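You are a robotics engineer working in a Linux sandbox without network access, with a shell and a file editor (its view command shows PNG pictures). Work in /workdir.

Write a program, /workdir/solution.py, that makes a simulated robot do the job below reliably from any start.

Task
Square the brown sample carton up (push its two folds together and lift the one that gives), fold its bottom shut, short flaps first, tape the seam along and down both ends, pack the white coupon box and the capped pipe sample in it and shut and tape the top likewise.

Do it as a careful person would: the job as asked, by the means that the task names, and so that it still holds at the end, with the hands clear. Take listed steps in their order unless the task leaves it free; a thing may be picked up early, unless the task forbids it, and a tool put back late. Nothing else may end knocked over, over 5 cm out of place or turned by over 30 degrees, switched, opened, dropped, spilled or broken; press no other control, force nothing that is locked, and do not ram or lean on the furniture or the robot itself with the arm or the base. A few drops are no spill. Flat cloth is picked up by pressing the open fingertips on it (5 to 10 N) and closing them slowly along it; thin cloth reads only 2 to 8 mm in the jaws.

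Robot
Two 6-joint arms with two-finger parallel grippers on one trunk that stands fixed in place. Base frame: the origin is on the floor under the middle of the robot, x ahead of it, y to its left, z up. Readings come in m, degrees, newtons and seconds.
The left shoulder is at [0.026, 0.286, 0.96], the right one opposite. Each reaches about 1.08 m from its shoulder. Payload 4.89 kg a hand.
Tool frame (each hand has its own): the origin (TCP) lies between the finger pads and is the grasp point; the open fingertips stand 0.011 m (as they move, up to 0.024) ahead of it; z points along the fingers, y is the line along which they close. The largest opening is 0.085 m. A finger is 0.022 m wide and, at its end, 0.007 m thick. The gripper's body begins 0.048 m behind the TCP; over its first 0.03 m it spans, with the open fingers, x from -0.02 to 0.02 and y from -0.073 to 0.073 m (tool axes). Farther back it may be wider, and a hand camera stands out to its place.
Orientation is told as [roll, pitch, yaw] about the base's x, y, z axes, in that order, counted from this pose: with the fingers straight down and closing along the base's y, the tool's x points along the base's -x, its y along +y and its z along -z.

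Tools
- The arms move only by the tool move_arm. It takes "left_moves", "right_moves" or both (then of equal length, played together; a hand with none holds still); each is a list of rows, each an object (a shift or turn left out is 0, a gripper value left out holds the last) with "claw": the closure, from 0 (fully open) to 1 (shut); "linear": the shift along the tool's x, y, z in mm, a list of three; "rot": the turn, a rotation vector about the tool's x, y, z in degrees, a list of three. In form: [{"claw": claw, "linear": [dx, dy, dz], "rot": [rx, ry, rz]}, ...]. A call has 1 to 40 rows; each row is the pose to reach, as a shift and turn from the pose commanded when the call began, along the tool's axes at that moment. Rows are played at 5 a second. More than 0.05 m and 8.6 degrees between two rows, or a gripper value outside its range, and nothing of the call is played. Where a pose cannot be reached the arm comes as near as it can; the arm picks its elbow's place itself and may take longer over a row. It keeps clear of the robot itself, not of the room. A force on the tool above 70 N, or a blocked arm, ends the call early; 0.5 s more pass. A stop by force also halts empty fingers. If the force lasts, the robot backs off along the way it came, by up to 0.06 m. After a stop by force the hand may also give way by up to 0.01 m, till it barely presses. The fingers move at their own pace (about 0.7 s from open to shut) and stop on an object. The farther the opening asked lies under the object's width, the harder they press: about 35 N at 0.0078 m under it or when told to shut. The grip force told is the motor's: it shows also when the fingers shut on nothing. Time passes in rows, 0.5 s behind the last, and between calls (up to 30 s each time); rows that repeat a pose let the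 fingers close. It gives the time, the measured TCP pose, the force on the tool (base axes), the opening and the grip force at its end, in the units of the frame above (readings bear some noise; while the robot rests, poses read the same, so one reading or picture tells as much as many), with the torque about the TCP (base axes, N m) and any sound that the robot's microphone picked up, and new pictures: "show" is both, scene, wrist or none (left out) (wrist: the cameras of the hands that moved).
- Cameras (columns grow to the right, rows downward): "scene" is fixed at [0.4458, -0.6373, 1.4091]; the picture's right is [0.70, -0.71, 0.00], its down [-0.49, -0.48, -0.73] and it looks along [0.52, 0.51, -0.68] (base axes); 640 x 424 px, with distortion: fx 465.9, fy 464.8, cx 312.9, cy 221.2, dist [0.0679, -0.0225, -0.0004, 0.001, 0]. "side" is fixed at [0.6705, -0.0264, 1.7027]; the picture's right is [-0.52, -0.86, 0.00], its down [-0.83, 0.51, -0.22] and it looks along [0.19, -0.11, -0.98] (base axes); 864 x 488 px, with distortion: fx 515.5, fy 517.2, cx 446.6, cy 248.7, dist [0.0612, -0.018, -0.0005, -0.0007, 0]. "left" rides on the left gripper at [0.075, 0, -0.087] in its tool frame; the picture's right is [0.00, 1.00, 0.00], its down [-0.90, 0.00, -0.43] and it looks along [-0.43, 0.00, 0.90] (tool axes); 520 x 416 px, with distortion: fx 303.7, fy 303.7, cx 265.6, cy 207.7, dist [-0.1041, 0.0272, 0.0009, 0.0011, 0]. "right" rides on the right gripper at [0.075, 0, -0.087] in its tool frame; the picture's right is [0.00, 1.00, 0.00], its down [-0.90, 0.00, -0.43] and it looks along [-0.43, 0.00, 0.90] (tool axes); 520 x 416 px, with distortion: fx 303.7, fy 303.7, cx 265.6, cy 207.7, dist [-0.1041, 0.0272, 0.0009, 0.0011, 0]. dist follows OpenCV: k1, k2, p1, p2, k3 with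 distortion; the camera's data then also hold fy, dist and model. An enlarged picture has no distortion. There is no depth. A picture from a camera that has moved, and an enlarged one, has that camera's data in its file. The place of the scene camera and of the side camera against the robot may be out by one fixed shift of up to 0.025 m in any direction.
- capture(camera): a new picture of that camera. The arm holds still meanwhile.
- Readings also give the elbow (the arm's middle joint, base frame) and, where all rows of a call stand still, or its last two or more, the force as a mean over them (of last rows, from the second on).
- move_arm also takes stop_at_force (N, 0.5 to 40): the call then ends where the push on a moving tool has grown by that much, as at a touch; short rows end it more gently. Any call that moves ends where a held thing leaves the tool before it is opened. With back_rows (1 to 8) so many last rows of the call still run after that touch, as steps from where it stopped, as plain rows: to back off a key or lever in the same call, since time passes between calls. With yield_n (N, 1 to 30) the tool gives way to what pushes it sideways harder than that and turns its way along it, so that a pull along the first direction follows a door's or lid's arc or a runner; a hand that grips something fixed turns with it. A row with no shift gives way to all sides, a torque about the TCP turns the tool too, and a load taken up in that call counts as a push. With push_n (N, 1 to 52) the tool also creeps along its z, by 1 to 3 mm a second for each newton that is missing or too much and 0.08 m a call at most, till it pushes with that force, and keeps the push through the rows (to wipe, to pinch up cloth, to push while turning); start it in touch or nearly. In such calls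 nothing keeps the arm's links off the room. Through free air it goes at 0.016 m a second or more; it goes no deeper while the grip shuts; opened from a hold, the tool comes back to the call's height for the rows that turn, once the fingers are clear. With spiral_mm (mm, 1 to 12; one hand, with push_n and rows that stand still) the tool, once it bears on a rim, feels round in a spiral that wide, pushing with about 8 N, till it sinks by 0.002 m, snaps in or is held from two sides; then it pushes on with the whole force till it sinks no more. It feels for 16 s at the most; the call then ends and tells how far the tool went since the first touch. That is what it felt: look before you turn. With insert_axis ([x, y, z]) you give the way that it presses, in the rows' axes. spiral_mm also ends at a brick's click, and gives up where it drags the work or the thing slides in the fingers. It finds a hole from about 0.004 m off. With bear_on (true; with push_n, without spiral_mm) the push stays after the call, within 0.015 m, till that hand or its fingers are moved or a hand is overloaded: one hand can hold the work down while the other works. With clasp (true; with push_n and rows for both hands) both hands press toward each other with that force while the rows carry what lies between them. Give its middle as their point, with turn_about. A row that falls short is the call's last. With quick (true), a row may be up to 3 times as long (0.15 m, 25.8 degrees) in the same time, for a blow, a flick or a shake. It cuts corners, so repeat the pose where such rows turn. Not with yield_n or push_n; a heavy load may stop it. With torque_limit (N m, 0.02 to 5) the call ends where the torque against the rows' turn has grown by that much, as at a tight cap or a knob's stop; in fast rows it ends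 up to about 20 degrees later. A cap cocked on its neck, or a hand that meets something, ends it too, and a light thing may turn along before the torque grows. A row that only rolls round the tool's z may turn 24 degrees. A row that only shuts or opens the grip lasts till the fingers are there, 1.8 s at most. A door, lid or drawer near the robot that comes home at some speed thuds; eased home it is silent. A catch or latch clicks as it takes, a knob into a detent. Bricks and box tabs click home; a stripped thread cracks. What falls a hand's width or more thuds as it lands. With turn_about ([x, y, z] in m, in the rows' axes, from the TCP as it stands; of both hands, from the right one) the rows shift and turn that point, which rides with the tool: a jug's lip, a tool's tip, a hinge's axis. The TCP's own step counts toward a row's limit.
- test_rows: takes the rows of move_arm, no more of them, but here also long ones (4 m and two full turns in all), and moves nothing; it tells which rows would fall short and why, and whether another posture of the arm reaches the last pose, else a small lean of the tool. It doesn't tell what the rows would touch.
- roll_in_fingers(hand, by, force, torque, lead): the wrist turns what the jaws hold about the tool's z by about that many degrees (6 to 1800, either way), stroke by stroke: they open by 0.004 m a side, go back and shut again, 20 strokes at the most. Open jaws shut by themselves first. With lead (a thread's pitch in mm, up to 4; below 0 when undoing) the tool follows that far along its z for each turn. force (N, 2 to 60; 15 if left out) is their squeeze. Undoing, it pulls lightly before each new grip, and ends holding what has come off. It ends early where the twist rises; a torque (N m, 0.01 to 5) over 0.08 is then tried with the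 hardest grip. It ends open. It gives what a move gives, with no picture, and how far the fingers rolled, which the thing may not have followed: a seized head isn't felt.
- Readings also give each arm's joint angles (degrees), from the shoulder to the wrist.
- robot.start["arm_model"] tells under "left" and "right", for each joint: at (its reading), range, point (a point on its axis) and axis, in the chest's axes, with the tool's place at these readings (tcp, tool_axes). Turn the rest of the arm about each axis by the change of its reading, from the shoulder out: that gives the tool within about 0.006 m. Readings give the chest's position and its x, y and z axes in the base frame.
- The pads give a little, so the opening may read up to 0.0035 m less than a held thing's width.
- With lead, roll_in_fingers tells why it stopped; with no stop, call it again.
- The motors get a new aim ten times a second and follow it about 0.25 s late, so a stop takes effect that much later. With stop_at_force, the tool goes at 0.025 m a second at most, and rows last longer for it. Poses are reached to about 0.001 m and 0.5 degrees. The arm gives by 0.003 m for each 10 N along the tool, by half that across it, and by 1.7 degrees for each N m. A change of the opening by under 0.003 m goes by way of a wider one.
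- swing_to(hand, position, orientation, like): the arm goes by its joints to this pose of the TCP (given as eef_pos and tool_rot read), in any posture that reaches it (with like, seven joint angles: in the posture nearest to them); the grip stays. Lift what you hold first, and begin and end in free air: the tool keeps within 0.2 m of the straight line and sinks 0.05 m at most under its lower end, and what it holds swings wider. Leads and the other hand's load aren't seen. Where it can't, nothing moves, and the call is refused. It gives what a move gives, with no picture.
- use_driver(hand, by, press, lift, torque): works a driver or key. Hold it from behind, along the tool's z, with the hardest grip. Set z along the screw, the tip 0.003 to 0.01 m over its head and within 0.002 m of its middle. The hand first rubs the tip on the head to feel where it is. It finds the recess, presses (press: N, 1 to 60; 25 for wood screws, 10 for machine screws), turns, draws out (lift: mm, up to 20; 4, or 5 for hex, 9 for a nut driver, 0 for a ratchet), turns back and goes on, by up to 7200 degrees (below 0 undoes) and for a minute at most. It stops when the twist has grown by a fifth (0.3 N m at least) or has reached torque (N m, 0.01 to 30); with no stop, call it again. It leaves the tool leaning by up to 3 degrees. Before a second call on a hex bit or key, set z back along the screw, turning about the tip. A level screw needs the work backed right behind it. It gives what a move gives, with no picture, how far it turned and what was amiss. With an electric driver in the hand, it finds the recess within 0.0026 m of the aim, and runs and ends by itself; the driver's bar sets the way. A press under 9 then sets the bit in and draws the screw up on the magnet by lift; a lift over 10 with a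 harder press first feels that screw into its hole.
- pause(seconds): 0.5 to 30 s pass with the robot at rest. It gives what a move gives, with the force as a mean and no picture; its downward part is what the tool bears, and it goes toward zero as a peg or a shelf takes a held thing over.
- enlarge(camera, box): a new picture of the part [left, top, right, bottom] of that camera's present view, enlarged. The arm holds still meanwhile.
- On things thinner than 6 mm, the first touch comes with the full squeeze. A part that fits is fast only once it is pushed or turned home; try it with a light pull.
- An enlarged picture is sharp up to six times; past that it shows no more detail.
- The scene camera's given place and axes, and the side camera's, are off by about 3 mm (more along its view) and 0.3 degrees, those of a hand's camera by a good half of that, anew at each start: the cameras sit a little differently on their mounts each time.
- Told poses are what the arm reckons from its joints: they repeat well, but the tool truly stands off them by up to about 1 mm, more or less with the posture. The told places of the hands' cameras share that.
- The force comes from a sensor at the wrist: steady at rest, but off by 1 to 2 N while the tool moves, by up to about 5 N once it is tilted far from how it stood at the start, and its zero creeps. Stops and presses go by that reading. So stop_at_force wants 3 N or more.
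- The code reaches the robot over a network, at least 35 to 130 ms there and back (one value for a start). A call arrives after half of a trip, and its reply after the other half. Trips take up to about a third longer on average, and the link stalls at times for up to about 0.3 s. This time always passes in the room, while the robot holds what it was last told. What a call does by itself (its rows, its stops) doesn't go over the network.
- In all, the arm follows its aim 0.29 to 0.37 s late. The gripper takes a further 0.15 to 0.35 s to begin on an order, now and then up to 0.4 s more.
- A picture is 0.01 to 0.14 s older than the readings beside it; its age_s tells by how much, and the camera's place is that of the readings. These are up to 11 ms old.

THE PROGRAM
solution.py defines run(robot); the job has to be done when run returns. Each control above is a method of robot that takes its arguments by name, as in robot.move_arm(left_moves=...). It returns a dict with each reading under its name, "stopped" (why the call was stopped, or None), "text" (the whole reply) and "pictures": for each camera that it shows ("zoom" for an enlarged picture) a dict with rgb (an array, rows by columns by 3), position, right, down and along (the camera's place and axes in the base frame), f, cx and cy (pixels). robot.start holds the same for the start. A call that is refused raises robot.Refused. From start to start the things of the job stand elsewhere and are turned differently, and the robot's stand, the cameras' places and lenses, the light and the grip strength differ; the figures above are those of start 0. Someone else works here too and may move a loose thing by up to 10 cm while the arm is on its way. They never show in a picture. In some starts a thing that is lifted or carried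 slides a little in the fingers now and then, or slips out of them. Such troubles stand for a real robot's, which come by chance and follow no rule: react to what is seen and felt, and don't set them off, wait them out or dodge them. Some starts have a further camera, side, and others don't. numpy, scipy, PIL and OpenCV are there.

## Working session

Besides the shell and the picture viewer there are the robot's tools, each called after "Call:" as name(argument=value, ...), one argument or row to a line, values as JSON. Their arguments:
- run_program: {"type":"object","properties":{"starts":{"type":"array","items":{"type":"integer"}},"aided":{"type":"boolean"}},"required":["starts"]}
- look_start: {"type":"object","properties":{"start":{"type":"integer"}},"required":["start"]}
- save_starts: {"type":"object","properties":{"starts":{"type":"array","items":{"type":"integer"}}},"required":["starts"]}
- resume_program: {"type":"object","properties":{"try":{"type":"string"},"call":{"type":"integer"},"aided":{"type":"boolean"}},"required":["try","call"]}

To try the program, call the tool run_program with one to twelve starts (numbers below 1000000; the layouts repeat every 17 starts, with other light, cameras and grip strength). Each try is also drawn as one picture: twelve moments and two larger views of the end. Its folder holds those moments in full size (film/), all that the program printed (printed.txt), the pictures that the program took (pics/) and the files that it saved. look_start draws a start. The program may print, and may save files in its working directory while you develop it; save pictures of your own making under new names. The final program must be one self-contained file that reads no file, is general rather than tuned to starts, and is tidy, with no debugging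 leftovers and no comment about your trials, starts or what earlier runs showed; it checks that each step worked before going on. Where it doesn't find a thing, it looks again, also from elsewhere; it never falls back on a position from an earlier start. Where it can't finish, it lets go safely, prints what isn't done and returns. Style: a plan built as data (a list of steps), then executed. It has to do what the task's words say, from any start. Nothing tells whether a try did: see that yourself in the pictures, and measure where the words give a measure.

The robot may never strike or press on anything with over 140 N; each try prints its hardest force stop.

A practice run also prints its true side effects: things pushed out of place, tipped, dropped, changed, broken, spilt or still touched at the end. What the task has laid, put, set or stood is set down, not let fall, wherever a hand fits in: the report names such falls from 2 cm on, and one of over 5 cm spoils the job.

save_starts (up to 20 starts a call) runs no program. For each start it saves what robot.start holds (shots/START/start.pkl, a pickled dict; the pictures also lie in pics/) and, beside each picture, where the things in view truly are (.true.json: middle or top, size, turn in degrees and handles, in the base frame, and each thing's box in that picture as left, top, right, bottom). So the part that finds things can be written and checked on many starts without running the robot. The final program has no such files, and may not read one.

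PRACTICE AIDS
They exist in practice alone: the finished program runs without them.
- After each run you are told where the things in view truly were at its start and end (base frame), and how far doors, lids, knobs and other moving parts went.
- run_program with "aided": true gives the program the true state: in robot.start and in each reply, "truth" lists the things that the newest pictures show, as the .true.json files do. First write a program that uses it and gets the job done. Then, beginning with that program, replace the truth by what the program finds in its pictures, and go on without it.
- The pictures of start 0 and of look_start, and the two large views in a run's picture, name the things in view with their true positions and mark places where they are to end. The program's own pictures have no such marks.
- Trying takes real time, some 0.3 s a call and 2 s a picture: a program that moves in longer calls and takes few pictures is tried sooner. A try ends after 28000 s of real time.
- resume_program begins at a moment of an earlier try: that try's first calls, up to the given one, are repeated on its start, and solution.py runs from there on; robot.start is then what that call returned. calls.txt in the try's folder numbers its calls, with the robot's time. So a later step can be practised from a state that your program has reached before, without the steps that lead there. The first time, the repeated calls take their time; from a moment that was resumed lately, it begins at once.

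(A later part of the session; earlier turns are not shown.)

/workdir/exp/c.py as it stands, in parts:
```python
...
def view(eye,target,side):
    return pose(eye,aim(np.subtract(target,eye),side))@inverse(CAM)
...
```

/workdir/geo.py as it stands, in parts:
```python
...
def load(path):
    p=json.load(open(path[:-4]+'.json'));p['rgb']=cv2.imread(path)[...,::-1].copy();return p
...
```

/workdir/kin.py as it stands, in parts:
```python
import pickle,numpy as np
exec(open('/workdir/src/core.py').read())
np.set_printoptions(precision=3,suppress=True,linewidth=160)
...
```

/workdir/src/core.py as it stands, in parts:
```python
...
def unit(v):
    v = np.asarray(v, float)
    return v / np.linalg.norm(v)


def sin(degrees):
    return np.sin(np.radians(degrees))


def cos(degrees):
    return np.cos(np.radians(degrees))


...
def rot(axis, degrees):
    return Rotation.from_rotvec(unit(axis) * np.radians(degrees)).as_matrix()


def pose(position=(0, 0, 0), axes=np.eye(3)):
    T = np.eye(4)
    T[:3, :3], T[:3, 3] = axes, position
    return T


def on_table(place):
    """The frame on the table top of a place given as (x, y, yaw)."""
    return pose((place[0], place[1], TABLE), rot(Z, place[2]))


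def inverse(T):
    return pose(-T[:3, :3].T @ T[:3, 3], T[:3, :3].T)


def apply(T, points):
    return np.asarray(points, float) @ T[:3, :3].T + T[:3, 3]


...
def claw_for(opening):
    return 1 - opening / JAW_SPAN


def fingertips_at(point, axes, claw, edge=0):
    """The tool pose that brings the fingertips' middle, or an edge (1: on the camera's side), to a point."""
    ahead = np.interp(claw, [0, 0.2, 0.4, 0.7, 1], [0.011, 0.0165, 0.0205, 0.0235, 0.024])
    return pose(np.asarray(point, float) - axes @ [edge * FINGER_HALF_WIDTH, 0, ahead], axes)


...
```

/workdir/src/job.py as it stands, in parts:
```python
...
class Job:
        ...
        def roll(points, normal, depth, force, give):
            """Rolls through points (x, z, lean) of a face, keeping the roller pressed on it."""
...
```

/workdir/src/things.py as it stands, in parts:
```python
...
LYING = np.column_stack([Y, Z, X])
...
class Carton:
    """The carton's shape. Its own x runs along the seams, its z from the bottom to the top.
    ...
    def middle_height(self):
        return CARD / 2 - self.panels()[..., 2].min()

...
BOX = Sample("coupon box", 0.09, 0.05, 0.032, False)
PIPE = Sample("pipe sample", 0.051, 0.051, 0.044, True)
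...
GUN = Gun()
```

View /workdir/v/a.png

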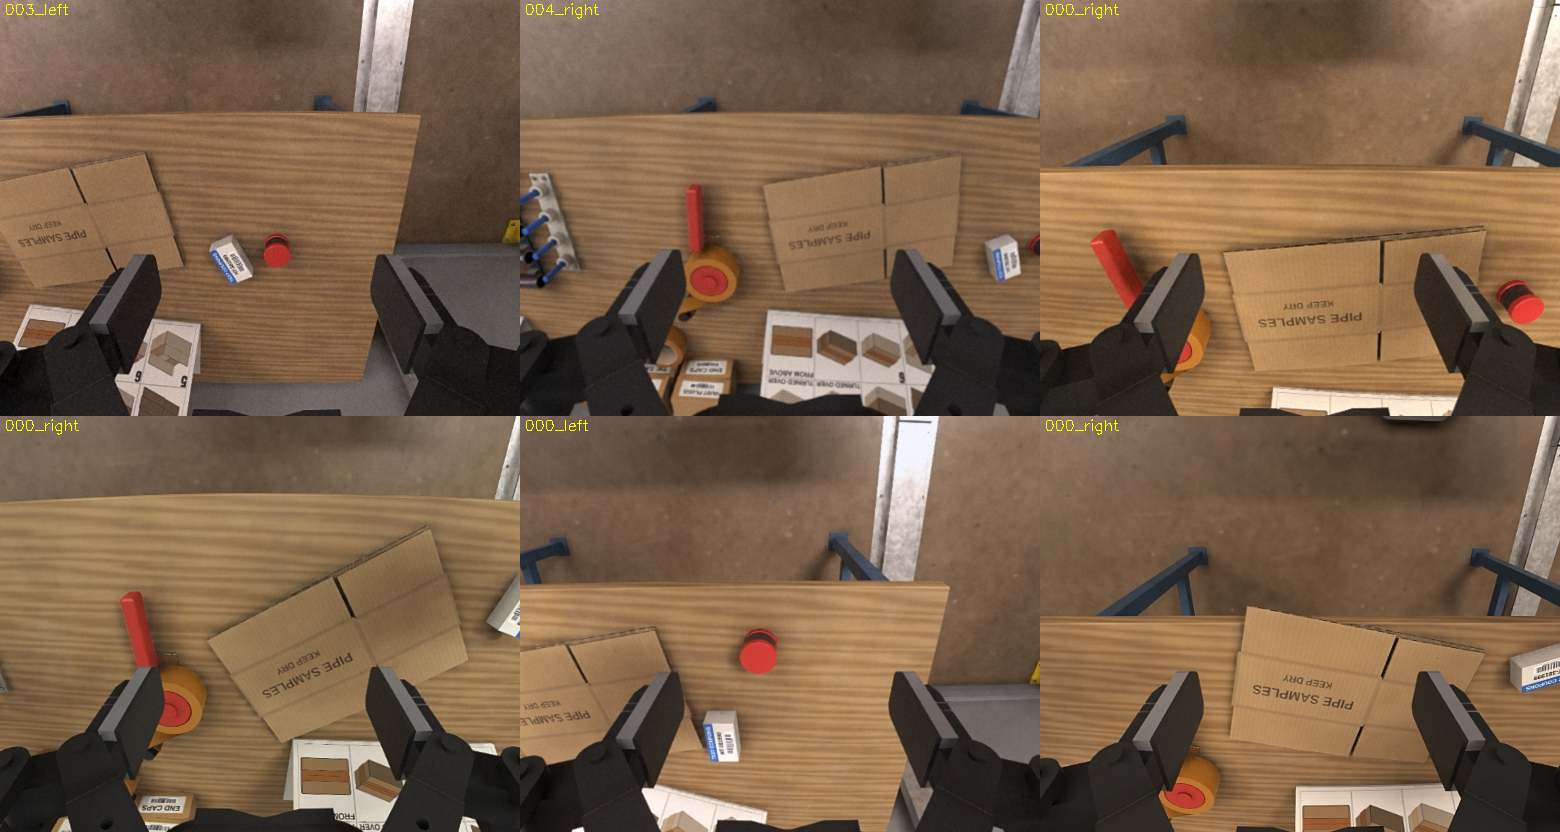

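```bash
cd /workdir; cat > src/vision.py <<'E'
# ---------------------------------------------------------------- seeing

SLOPES = 12
RED, ORANGE, PALE, BLUE = range(SLOPES, SLOPES + 4)


def ramp(values, low, high):
    return np.clip((values - low) / (high - low), 0, 1)


def evidence(rgb):
    """Maps of a picture, from 0 to 1: the edges of each slope, then each colour."""
    level = np.log(cv2.GaussianBlur(rgb.astype(np.float32), (0, 0), 0.7) + 15)
    r, g, b = level.transpose(2, 0, 1)
    tones = np.dstack([(r + g + b) / 3, 2 * (r - g), 1.2 * (g - b)])
    du, dv = (cv2.Sobel(tones, cv2.CV_32F, i, 1 - i, scale=1 / 8) for i in (1, 0))
    v, u = np.mgrid[-6:7, -6:7]
    maps = []
    for angle in np.arange(SLOPES) * 180 / SLOPES:
        c, s = float(cos(angle)), float(sin(angle))
        streak = np.exp(-(u * c + v * s) ** 2 / 16 - (v * c - u * s) ** 2 / 0.5)
        across, along = (np.linalg.norm(cv2.filter2D(d, -1, streak / streak.sum()), axis=2)
                         for d in (dv * c - du * s, du * c + dv * s))
        strength = np.maximum(across - 1.5 * along, 0)
        maps.append(strength / (strength + 0.025))
    red = ramp(r - g, 0.6, 0.8) * ramp(g - b, 0.45, 0.25)
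    maps += [red, ramp(g - b, 0.55, 0.7), ramp(r - b, 0.35, 0.2) * ramp(b, 3.9, 4.2), ramp(b - r, 0.25, 0.5)]
    return np.array(maps, np.float32)


class View:
    """A picture of a hand's camera, with that hand's own fingers blanked out."""

    def __init__(self, picture, tool, opening):
        self.picture = picture
        self.camera = pose(picture["position"], np.column_stack([picture[k] for k in ("right", "down", "along")]))
        self.maps = evidence(picture["rgb"])
        self.clear = np.pad(np.ones(np.subtract(self.maps.shape[1:], 4), np.uint8), 2)
        self.spread = {}
        tip, inner = fingertip_reach(claw_for(opening)), opening / 2
        for side, part in itertools.product((-1, 1), (
                ((-0.012, 0.012), (inner - 0.002, inner + 0.015), (tip - 0.04, tip + 0.001)),
                ((-0.021, 0.021), (inner - 0.004, 0.075), (-0.058, tip - 0.037)))):
            corners = np.array(list(itertools.product(*part))) * [1, side, 1]
            outline = np.column_stack(self.pixels(*apply(inverse(self.camera) @ tool, corners).T))
            cv2.fillConvexPoly(self.clear, cv2.convexHull(outline.astype(np.int32)), 0)

    def pixels(self, x, y, z):
        """Columns and rows of points given in the camera's frame."""
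        p = self.picture
        k1, k2, p1, p2, k3 = map(float, p.get("dist", np.zeros(5)))
        z = np.maximum(z, 0.005)
        x, y = np.clip(x / z, -2, 2), np.clip(y / z, -2, 2)
        r2 = x * x + y * y
        scale = 1 + r2 * (k1 + r2 * (k2 + r2 * k3)) + 2 * (p1 * y + p2 * x)
        return p["f"] * (x * scale + p2 * r2) + p["cx"], p.get("fy", p["f"]) * (y * scale + p1 * r2) + p["cy"]

    def tolerant_maps(self, slack):
        """The maps with each edge widened by so many pixels and set against its surroundings."""
        slack = int(round(slack))
        if slack not in self.spread:
            disc = cv2.getStructuringElement(cv2.MORPH_ELLIPSE, (2 * slack + 1,) * 2)
            maps = self.maps * self.clear
            for k in range(SLOPES):
                wide = cv2.dilate(maps[k], disc)
                maps[k] = wide - cv2.blur(wide, (31 + 6 * slack,) * 2)
            self.spread[slack] = maps * self.clear
        return self.spread[slack]

    def match(self, model, frames, slack):
        """How well the model shows in each of the frames, which share their axes, give or take slack metres."""
        seen = inverse(self.camera) @ frames
        middle = pose(seen[:, :3, 3].mean(axis=0), seen[0, :3, :3])
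        shown = model.visible_from(inverse(middle)[:3, 3])
        points, layers = model.points[shown], model.layers[shown]
        du, dv = np.subtract(self.pixels(*apply(middle, points + 0.001 * model.tangents[shown]).T),
                             self.pixels(*apply(middle, points).T))
        layers = np.where(layers < SLOPES, np.rint(np.arctan2(dv, du) / np.pi * SLOPES).astype(int) % SLOPES, layers)
        offsets, origins = (points @ middle[:3, :3].T).astype(np.float32), seen[:, :3, 3].astype(np.float32)
        u, v = self.pixels(*(origins[:, k, None] + offsets[:, k] for k in range(3)))
        maps = self.tolerant_maps(slack * self.picture["f"] / np.linalg.norm(apply(middle, points.mean(axis=0))))
        u = np.clip(u + 0.5, 0, maps.shape[2] - 1).astype(np.int32)
        v = np.clip(v + 0.5, 0, maps.shape[1] - 1).astype(np.int32)
        weights = model.weights[shown]
        return maps[layers, v, u] @ weights / weights[weights > 0].sum()


class Model:
    """What a thing looks like: points on its edges, points of known colour and the panels that hide them."""

    def __init__(self, panels, edges, spacing, patches=()):
        self.panels = np.array(panels, float)
        marks = []
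        for a, b in np.array(edges, float):
            count = max(1, round(np.linalg.norm(b - a) / spacing))
            marks += [(a + (b - a) * (k + 0.5) / count, unit(b - a), 0, 1.0) for k in range(count)]
        edge_count = len(marks)
        for colour, share, points in patches:
            marks += [(point, np.zeros(3), colour, share * edge_count / len(points)) for point in points]
        self.points, self.tangents, self.layers, self.weights = map(np.array, zip(*marks))
        self.radius = np.linalg.norm(self.points[:, :2], axis=1).max()

    def visible_from(self, eye):
        corner = self.panels[:, 0]
        a, b = self.panels[:, 1] - corner, self.panels[:, 3] - corner
        normal = np.cross(a, b)
        normal /= np.linalg.norm(normal, axis=1, keepdims=True)
        point_side = np.einsum("npk,pk->np", self.points[:, None] - corner, normal)
        eye_side = np.einsum("pk,pk->p", eye - corner, normal)
        behind = point_side * np.sign(eye_side) < -0.0025
        share = point_side / np.where(behind, point_side - eye_side, 1)
        hit = self.points[:, None] + share[..., None] * (eye - self.points)[:, None] - corner
        s, t = (np.einsum("npk,pk->np", hit, e) / (e * e).sum(axis=1) for e in (a, b))
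        return ~(behind & (abs(s - 0.5) < 0.51) & (abs(t - 0.5) < 0.51)).any(axis=1)


def ring(centre, radius, height, count=16):
    return np.array([[centre[0], centre[1], height] + radius * rot(Z, 360 * k / count) @ X for k in range(count)])


def grid(xs, ys, height):
    return np.array(list(itertools.product(xs, ys, [height])))


def loop(points):
    return list(zip(points, np.roll(points, -1, axis=0)))


def rectangle(low, high, height):
    return grid((low[0], high[0]), (low[1], high[1]), height)[[0, 1, 3, 2]]


def prism(top, depth):
    """The panels and edges of an upright body with that top."""
    foot = top - depth * Z
    panels = [[a, b, b - depth * Z, a - depth * Z] for a, b in loop(top)]
    panels.append(rectangle(top.min(axis=0), top.max(axis=0), top[0, 2]))
    return panels, loop(top) + loop(foot) + (list(zip(top, foot)) if len(top) == 4 else [])


def carton_model(carton):
    panels = carton.panels() + carton.middle_height() * Z
    edges = []
    for k, (wall, *flaps) in enumerate(panels.reshape(4, 3, 4, 3)):
        edges.append((wall[[1, 2]] + panels[(3 * k + 3) % 12][[0, 3]]) / 2)
        for flap, folds in zip(flaps, (carton.bottom, carton.top)):
            edges += loop(flap)[0 if folds[k % 2 == 0] else 1:]
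    return Model(panels, edges, 0.01)


def box_model():
    half = np.array([BOX.length, BOX.width]) / 2
    along = np.linspace(-0.036, 0.036, 7)
    around = np.vstack([grid(along, (-0.05, 0.05), 0.016), grid((-0.07, 0.07), np.linspace(-0.025, 0.025, 4), 0.016)])
    return Model(*prism(rectangle(-half, half, BOX.height), BOX.height), 0.005,
                 [(PALE, 0.2, grid(along, (-0.018, 0, 0.018), BOX.height)), (PALE, -0.2, around),
                  (BLUE, 0.1, grid(along, (-0.016, 0.016), BOX.height))])


def pipe_model():
    radius = PIPE.width / 2
    return Model(*prism(ring((0, 0), radius, PIPE.height, 24), PIPE.height), 0.004,
                 [(RED, 0.3, np.vstack([ring((0, 0), r * radius, PIPE.height) for r in (0.4, 0.88)])),
                  (RED, -0.6, ring((0, 0), 1.9 * radius, PIPE.height / 2)),
                  (ORANGE, -0.6, ring((0, 0), 1.9 * radius, PIPE.height))])


def gun_model():
    top = GUN.height + 0.025
    parts = [prism(rectangle((-0.058, -0.011), (0.058, 0.011), GUN.height + 0.014), 0.028),
             prism(ring(GUN.roll, GUN.roll_radius, top, 24), 0.05),
             prism(ring(GUN.roller, GUN.roller_radius, top, 12), 0.05)]
    panels, edges = (sum(lists, []) for lists in zip(*parts))
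    return Model(panels, edges + loop(ring(GUN.roll, 0.037, top, 24)), 0.007,
                 [(RED, 0.15, grid(np.linspace(-0.05, 0.05, 9), (-0.005, 0.005), GUN.height + 0.01)),
                  (RED, 0.15, ring(GUN.roll, 0.028, top)), (ORANGE, 0.08, ring(GUN.roll, 0.046, top))])


def scan(views, model, base, middle, reach, step):
    """Scores the places on a grid around the middle; gives the best (score, place) for each turn."""
    steps = (step, step, np.degrees(1.3 * step / model.radius))
    xs, ys, turns = (m + s * np.arange(-np.ceil(r / s), np.ceil(r / s) + 1) for m, r, s in zip(middle, reach, steps))
    spots = grid(xs, ys, 0.0)
    found = []
    for turn in turns:
        frames = np.tile(pose(axes=rot(Z, turn)), (len(spots), 1, 1))
        frames[:, :3, 3] = spots
        scores = np.mean([view.match(model, base[0] @ frames @ base[1], 0.6 * step) for view in views], axis=0)
        found.append((scores.max(), np.array([*spots[scores.argmax(), :2], turn])))
    return sorted(found, key=lambda pair: -pair[0])


def locate(views, model, middle, reach, base=(on_table((0, 0, 0)), np.eye(4))):
    """The best (score, place) of a model, searched from coarse to fine within reach of the middle."""
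    turning = 1 if reach[2] else 0
    found = scan(views, model, base, middle, reach, 0.009)
    for keep, span, step in ((4, 0.009, 0.003), (2, 0.003, 0.001)):
        near = (span, span, turning * np.degrees(1.3 * span / model.radius))
        found = sorted((scan(views, model, base, place, near, step)[0] for _, place in found[:keep]),
                       key=lambda pair: -pair[0])
    return found[0]


E
python3 - <<'E'
s=open('/workdir/src/core.py').read()
s=s.replace('''def fingertips_at(point''','''def fingertip_reach(claw):
    return np.interp(claw, [0, 0.2, 0.4, 0.7, 1], [0.011, 0.0165, 0.0205, 0.0235, 0.024])


def fingertips_at(point''').replace('''    ahead = np.interp(claw, [0, 0.2, 0.4, 0.7, 1], [0.011, 0.0165, 0.0205, 0.0235, 0.024])
''','').replace('0, ahead], axes)','0, fingertip_reach(claw)], axes)')
open('/workdir/src/core.py','w').write(s)
E
cat > vt.py <<'E'
import pickle,time,glob,sys,json
exec(''.join(open('/workdir/src/%s.py'%n).read() for n in('core','things','vision')))
np.set_printoptions(precision=4,suppress=True,linewidth=200)
CAMT=pose([0.075,0,-0.087],np.column_stack([Y,unit([-0.9026,0,-0.4305]),unit([-0.4305,0,0.9026])]))
def mkview(p,opening=0.085):
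    p=dict(p)
    if p['rgb'].ndim<3: p['rgb']=cv2.imdecode(p['rgb'],1)
    cam=pose(p['position'],np.column_stack([p[k] for k in('right','down','along')]))
    return View(p,p.get('tool',cam@inverse(CAMT)),p.get('opening',opening))
def draw(v,items,sc=2):
    im=cv2.resize(v.picture['rgb'][...,::-1],None,fx=sc,fy=sc,interpolation=cv2.INTER_CUBIC)
    cv2.drawContours(im,cv2.findContours(cv2.resize(v.clear,None,fx=sc,fy=sc),cv2.RETR_LIST,1)[0],-1,(255,0,0),1)
    for m,T in items:
        if np.shape(T)!=(4,4): T=on_table(T)
        C=inverse(v.camera)@T; s=m.visible_from(inverse(C)[:3,3])
        for (a,b),l in zip(np.column_stack(v.pixels(*apply(C,m.points[s]).T)),m.layers[s]):
            cv2.circle(im,(int((a+.5)*sc),int((b+.5)*sc)),1,(0,255,0) if l<SLOPES else (255,255,0),-1)
    return im
def sheet(ims,cols,out='/workdir/v/a.png'):
    ims=list(ims)+[ims[0]*0]*(-len(ims)%cols)
    cv2.imwrite(out,np.vstack([np.hstack(ims[i:i+cols]) for i in range(0,len(ims),cols)]))
E
cat > /tmp/t1.py <<'E'
import sys; sys.path.insert(0,'/workdir')
from vt import *
d=pickle.load(open('/workdir/runs/020_start0/look001.pkl','rb'))
t=time.time(); V=[mkview(p) for p in d['pics'].values()]; print(time.time()-t)
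out=[]
for m,vs,mid,reach in ((carton_model(Carton(LYING)),V,(0.8,-0.15,0),(0.2,0.35,60)),(box_model(),V[:1],(0.85,0.12,0),(0.26,0.35,90)),(pipe_model(),V[:1],(0.85,0.12,0),(0.26,0.35,0)),(gun_model(),V[1:],(0.76,-0.5,0),(0.16,0.28,60))):
    t=time.time(); s,p=locate(vs,m,mid,reach); print(s,p,time.time()-t); out.append((m,p))
sheet([draw(v,out) for v in V],2)
E
python3 /tmp/t1.py
```

```text
1.338209629058838
0.31730949960490873 [ 0.818  -0.223   9.8523] 1.9870631694793701
0.5871886354947886 [ 0.887   0.081  25.0519] 0.3800928592681885
0.7653669824417539 [0.858 0.171 0.   ] 0.01903843879699707
0.5076453231407566 [ 0.782  -0.548  -4.1839] 0.7258613109588623
```

View /workdir/v/a.png

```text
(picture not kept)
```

```bash
cd /workdir && ls && cat src/core.py src/things.py
```

```text
__pycache__
exp
geo.py
kin.py
last.sh
lay.py
mk.sh
mont.py
montage0.py
old
pics
runs
shots
solution.py
src
start0
top.py
v
vt.py
"""Squares up a flat carton, shuts and tapes its bottom, packs two samples, shuts and tapes its top."""
from dataclasses import dataclass, replace
import itertools
import re

import cv2
import numpy as np
from scipy.spatial.transform import Rotation

LEFT, RIGHT = "left", "right"
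HANDS = (LEFT, RIGHT)
SIDE = {LEFT: 1, RIGHT: -1}
X, Y, Z = np.eye(3)
FINGERS_DOWN = np.diag([-1.0, 1.0, -1.0])
FINGER_HALF_WIDTH = 0.011
JAW_SPAN = 0.085
TABLE = 0.74


class Failed(Exception):
    """A step did not work."""


# ---------------------------------------------------------------- poses

def unit(v):
    v = np.asarray(v, float)
    return v / np.linalg.norm(v)


def sin(degrees):
    return np.sin(np.radians(degrees))


def cos(degrees):
    return np.cos(np.radians(degrees))


def wrap(degrees, period=360.0):
    return (degrees + period / 2) % period - period / 2


def rot(axis, degrees):
    return Rotation.from_rotvec(unit(axis) * np.radians(degrees)).as_matrix()


def pose(position=(0, 0, 0), axes=np.eye(3)):
    T = np.eye(4)
    T[:3, :3], T[:3, 3] = axes, position
    return T


def on_table(place):
    """The frame on the table top of a place given as (x, y, yaw)."""
    return pose((place[0], place[1], TABLE), rot(Z, place[2]))


def inverse(T):
    return pose(-T[:3, :3].T @ T[:3, 3], T[:3, :3].T)


def apply(T, points):
    return np.asarray(points, float) @ T[:3, :3].T + T[:3, 3]


def raised(T, height):
    return pose(Z * height) @ T


def turn_between(A, B):
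    return np.degrees(Rotation.from_matrix(A[:3, :3].T @ B[:3, :3]).as_rotvec())


def blend(A, B, t):
    turn = Rotation.from_rotvec(np.radians(turn_between(A, B)) * t).as_matrix()
    return pose(A[:3, 3] + t * (B[:3, 3] - A[:3, 3]), A[:3, :3] @ turn)


def apart(a, b):
    """The distance between two places on the table."""
    return float(np.hypot(a[0] - b[0], a[1] - b[1]))


def pitched(degrees):
    """Tool axes with the fingers tipped forward from straight down."""
    return rot(Y, -degrees) @ FINGERS_DOWN


def leaning(hand, degrees):
    """Tool axes with the wrist and its camera leaning out to the hand's own side."""
    return rot(Z, -90 * SIDE[hand]) @ pitched(degrees)


def claw_for(opening):
    return 1 - opening / JAW_SPAN


def fingertip_reach(claw):
    return np.interp(claw, [0, 0.2, 0.4, 0.7, 1], [0.011, 0.0165, 0.0205, 0.0235, 0.024])


def fingertips_at(point, axes, claw, edge=0):
    """The tool pose that brings the fingertips' middle, or an edge (1: on the camera's side), to a point."""
    return pose(np.asarray(point, float) - axes @ [edge * FINGER_HALF_WIDTH, 0, fingertip_reach(claw)], axes)


# ---------------------------------------------------------------- arms

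class Arms:
    """Moves the hands through poses given in the base frame."""

    def __init__(self, robot):
        self.robot = robot
        self.reading = robot.start
        self.told = {}
        self.holding = set()
        self.sounds = []
        self.resync(HANDS)

    def measured(self, hand):
        turn = Rotation.from_euler("xyz", self.reading[hand + "_tool_rot"], degrees=True)
        return pose(self.reading[hand + "_eef_pos"], turn.as_matrix() @ FINGERS_DOWN)

    def force(self, hand):
        return np.array(self.reading[hand + "_wrist_force"], float)

    def opening(self, hand):
        return self.reading[hand + "_opening"]

    def resync(self, hands):
        self.told.update({hand: self.measured(hand) for hand in hands})

    def move(self, ways, speed=0.2, spin=40.0, claw=None, hold=0, **options):
        """Takes each hand through its pose or list of poses; returns why they stopped short, if they did."""
        rows = self._rows(ways, speed, spin)
        rows += [rows[-1]] * hold
        while rows:
            part = list(itertools.takewhile(self._within_half_turn, rows[:40]))
            moves = {hand + "_moves": [self._step(hand, row[hand], claw) for row in part] for hand in ways}
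            self.reading = self.robot.move_arm(**moves, **options)
            self.told.update(part[-1])
            text, stop = self.reading["text"], self.reading["stopped"]
            self.sounds += re.findall(r"\w+", " ".join(re.findall(r"heard: (.*)", text)))
            if stop:
                self.resync(HANDS)
                if "left the tool" not in stop or self.holding & set(ways):
                    return stop
                left_at = re.search(r"row (\d+)", text)
                rest = rows[int(left_at[1]) - 1 if left_at else 0:] or rows[-1:]
                rows = self._rows({hand: [row[hand] for row in rest] for hand in ways}, speed, spin)
                continue
            short = [hand for hand in ways if hand + " hand out of reach" in text]
            if short:
                self.resync(short)
                return "the pose is out of reach"
            rows = rows[len(part):]
        return None

    def go(self, ways, **options):
        stop = self.move(ways, **options)
        if stop:
            raise Failed("a move ended early: " + stop)

    def set_claw(self, hands, claw):
        self.holding -= set(hands)
        self.move({hand: self.told[hand] for hand in hands}, claw=claw, hold=3)

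    def grip(self, hands, width):
        """Shuts the fingers on something of that width."""
        self.set_claw(hands, 1.0)
        self.holding |= set(hands)
        self.check_grip(hands, width)

    def check_grip(self, hands, width):
        for hand in hands:
            if not max(0.0015, width - 0.005) < self.opening(hand) < width + 0.005:
                raise Failed(f"the {hand} fingers stand {self.opening(hand):.4f} m apart, not {width:.4f} m")

    def reaches(self, hand, poses):
        try:
            reply = self.robot.test_rows(**{hand + "_moves": [self._step(hand, T, None) for T in poses]})
        except self.robot.Refused:
            return False
        return "fall short" not in reply["text"]

    def _rows(self, ways, speed, spin):
        ways = {hand: [self.told[hand], *np.reshape(way, (-1, 4, 4))] for hand, way in ways.items()}
        rows = []
        for k in range(max(map(len, ways.values())) - 1):
            legs = {hand: (way[min(k, len(way) - 1)], way[min(k + 1, len(way) - 1)]) for hand, way in ways.items()}
            seconds = max(max(np.linalg.norm(B[:3, 3] - A[:3, 3]) / speed, np.linalg.norm(turn_between(A, B)) / spin)
                          for A, B in legs.values())
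            count = max(1, int(np.ceil(5 * seconds - 1e-6)))
            rows += [{hand: blend(A, B, (i + 1) / count) for hand, (A, B) in legs.items()} for i in range(count)]
        return rows

    def _within_half_turn(self, row):
        return all(np.linalg.norm(turn_between(self.told[hand], T)) < 165 for hand, T in row.items())

    def _step(self, hand, T, claw):
        step = {"linear": ((inverse(self.told[hand]) @ T)[:3, 3] * 1000).tolist(),
                "rot": turn_between(self.told[hand], T).tolist()}
        if claw is not None:
            step["claw"] = float(claw)
        return step


# ---------------------------------------------------------------- the things of the job

CARD = 0.0036
HALF_LENGTH, HALF_WIDTH = 0.11, 0.075
SHORT_HINGE, LONG_HINGE, FLAP = 0.047, 0.0505, 0.075
BOTTOM, TOP = "bottom", "top"
OPEN, HALF_SHUT, SHUT = 0.0, 50.0, 90.0
FLAT, SQUARE = 2.0, 90.0
LYING = np.column_stack([Y, Z, X])


@dataclass(frozen=True, eq=False)
class Carton:
    """The carton's shape. Its own x runs along the seams, its z from the bottom to the top.

    attitude: its own axes in the frame of its place on the table
    corner: the angle between two walls at the folds
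    bottom, top: how far the short and the long flaps of that end are folded in
    """
    attitude: np.ndarray
    corner: float = FLAT
    bottom: tuple = (OPEN, OPEN)
    top: tuple = (OPEN, OPEN)
    name = "carton"

    def panels(self):
        """The corners of each wall and of its bottom and top flap, around the carton's middle."""
        slant = HALF_WIDTH * np.array([-cos(self.corner), sin(self.corner), 0])
        posts = [i * HALF_LENGTH * X + j * slant for i, j in ((-1, -1), (1, -1), (1, 1), (-1, 1))]
        panels = []
        for k in range(4):
            is_long = k % 2 == 0
            along = unit(posts[(k + 1) % 4] - posts[k])
            out = np.cross(along, Z)
            a, b = posts[k] + out * CARD / 2, posts[(k + 1) % 4] + out * CARD / 2
            hinge = Z * (LONG_HINGE if is_long else SHORT_HINGE)
            slot = along * (0.002 if is_long else 0.004)
            panels.append([a - hinge, b - hinge, b + hinge, a + hinge])
            for sign, folds in ((-1, self.bottom), (1, self.top)):
                flap = FLAP * (sign * Z * cos(folds[is_long]) - out * sin(folds[is_long]))
                c, d = a + slot + sign * hinge, b - slot + sign * hinge
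                panels.append([c, d, d + flap, c + flap])
        return np.array(panels) @ self.attitude.T

    def middle_height(self):
        return CARD / 2 - self.panels()[..., 2].min()

    def turned(self, axis, degrees):
        return replace(self, attitude=rot(axis, degrees) @ self.attitude)

    def folded(self, end, short, long):
        return replace(self, **{end: (short, long)})


@dataclass(frozen=True)
class Sample:
    name: str
    length: float
    width: float
    height: float
    is_round: bool


BOX = Sample("coupon box", 0.09, 0.05, 0.032, False)
PIPE = Sample("pipe sample", 0.051, 0.051, 0.044, True)


class Gun:
    """The tape gun as it lies: x from the handle to the nose, y to the blade's side."""
    name = "tape gun"
    height = 0.029
    handle_width = 0.022
    roll, roll_radius = np.array([0.129, 0.0265, 0.0]), 0.054
    roller, roller_radius = np.array([0.2355, -0.0325, 0.0]), 0.012
    grasp = pose([0.035, 0, 0.03], pitched(35))


GUN = Gun()
```

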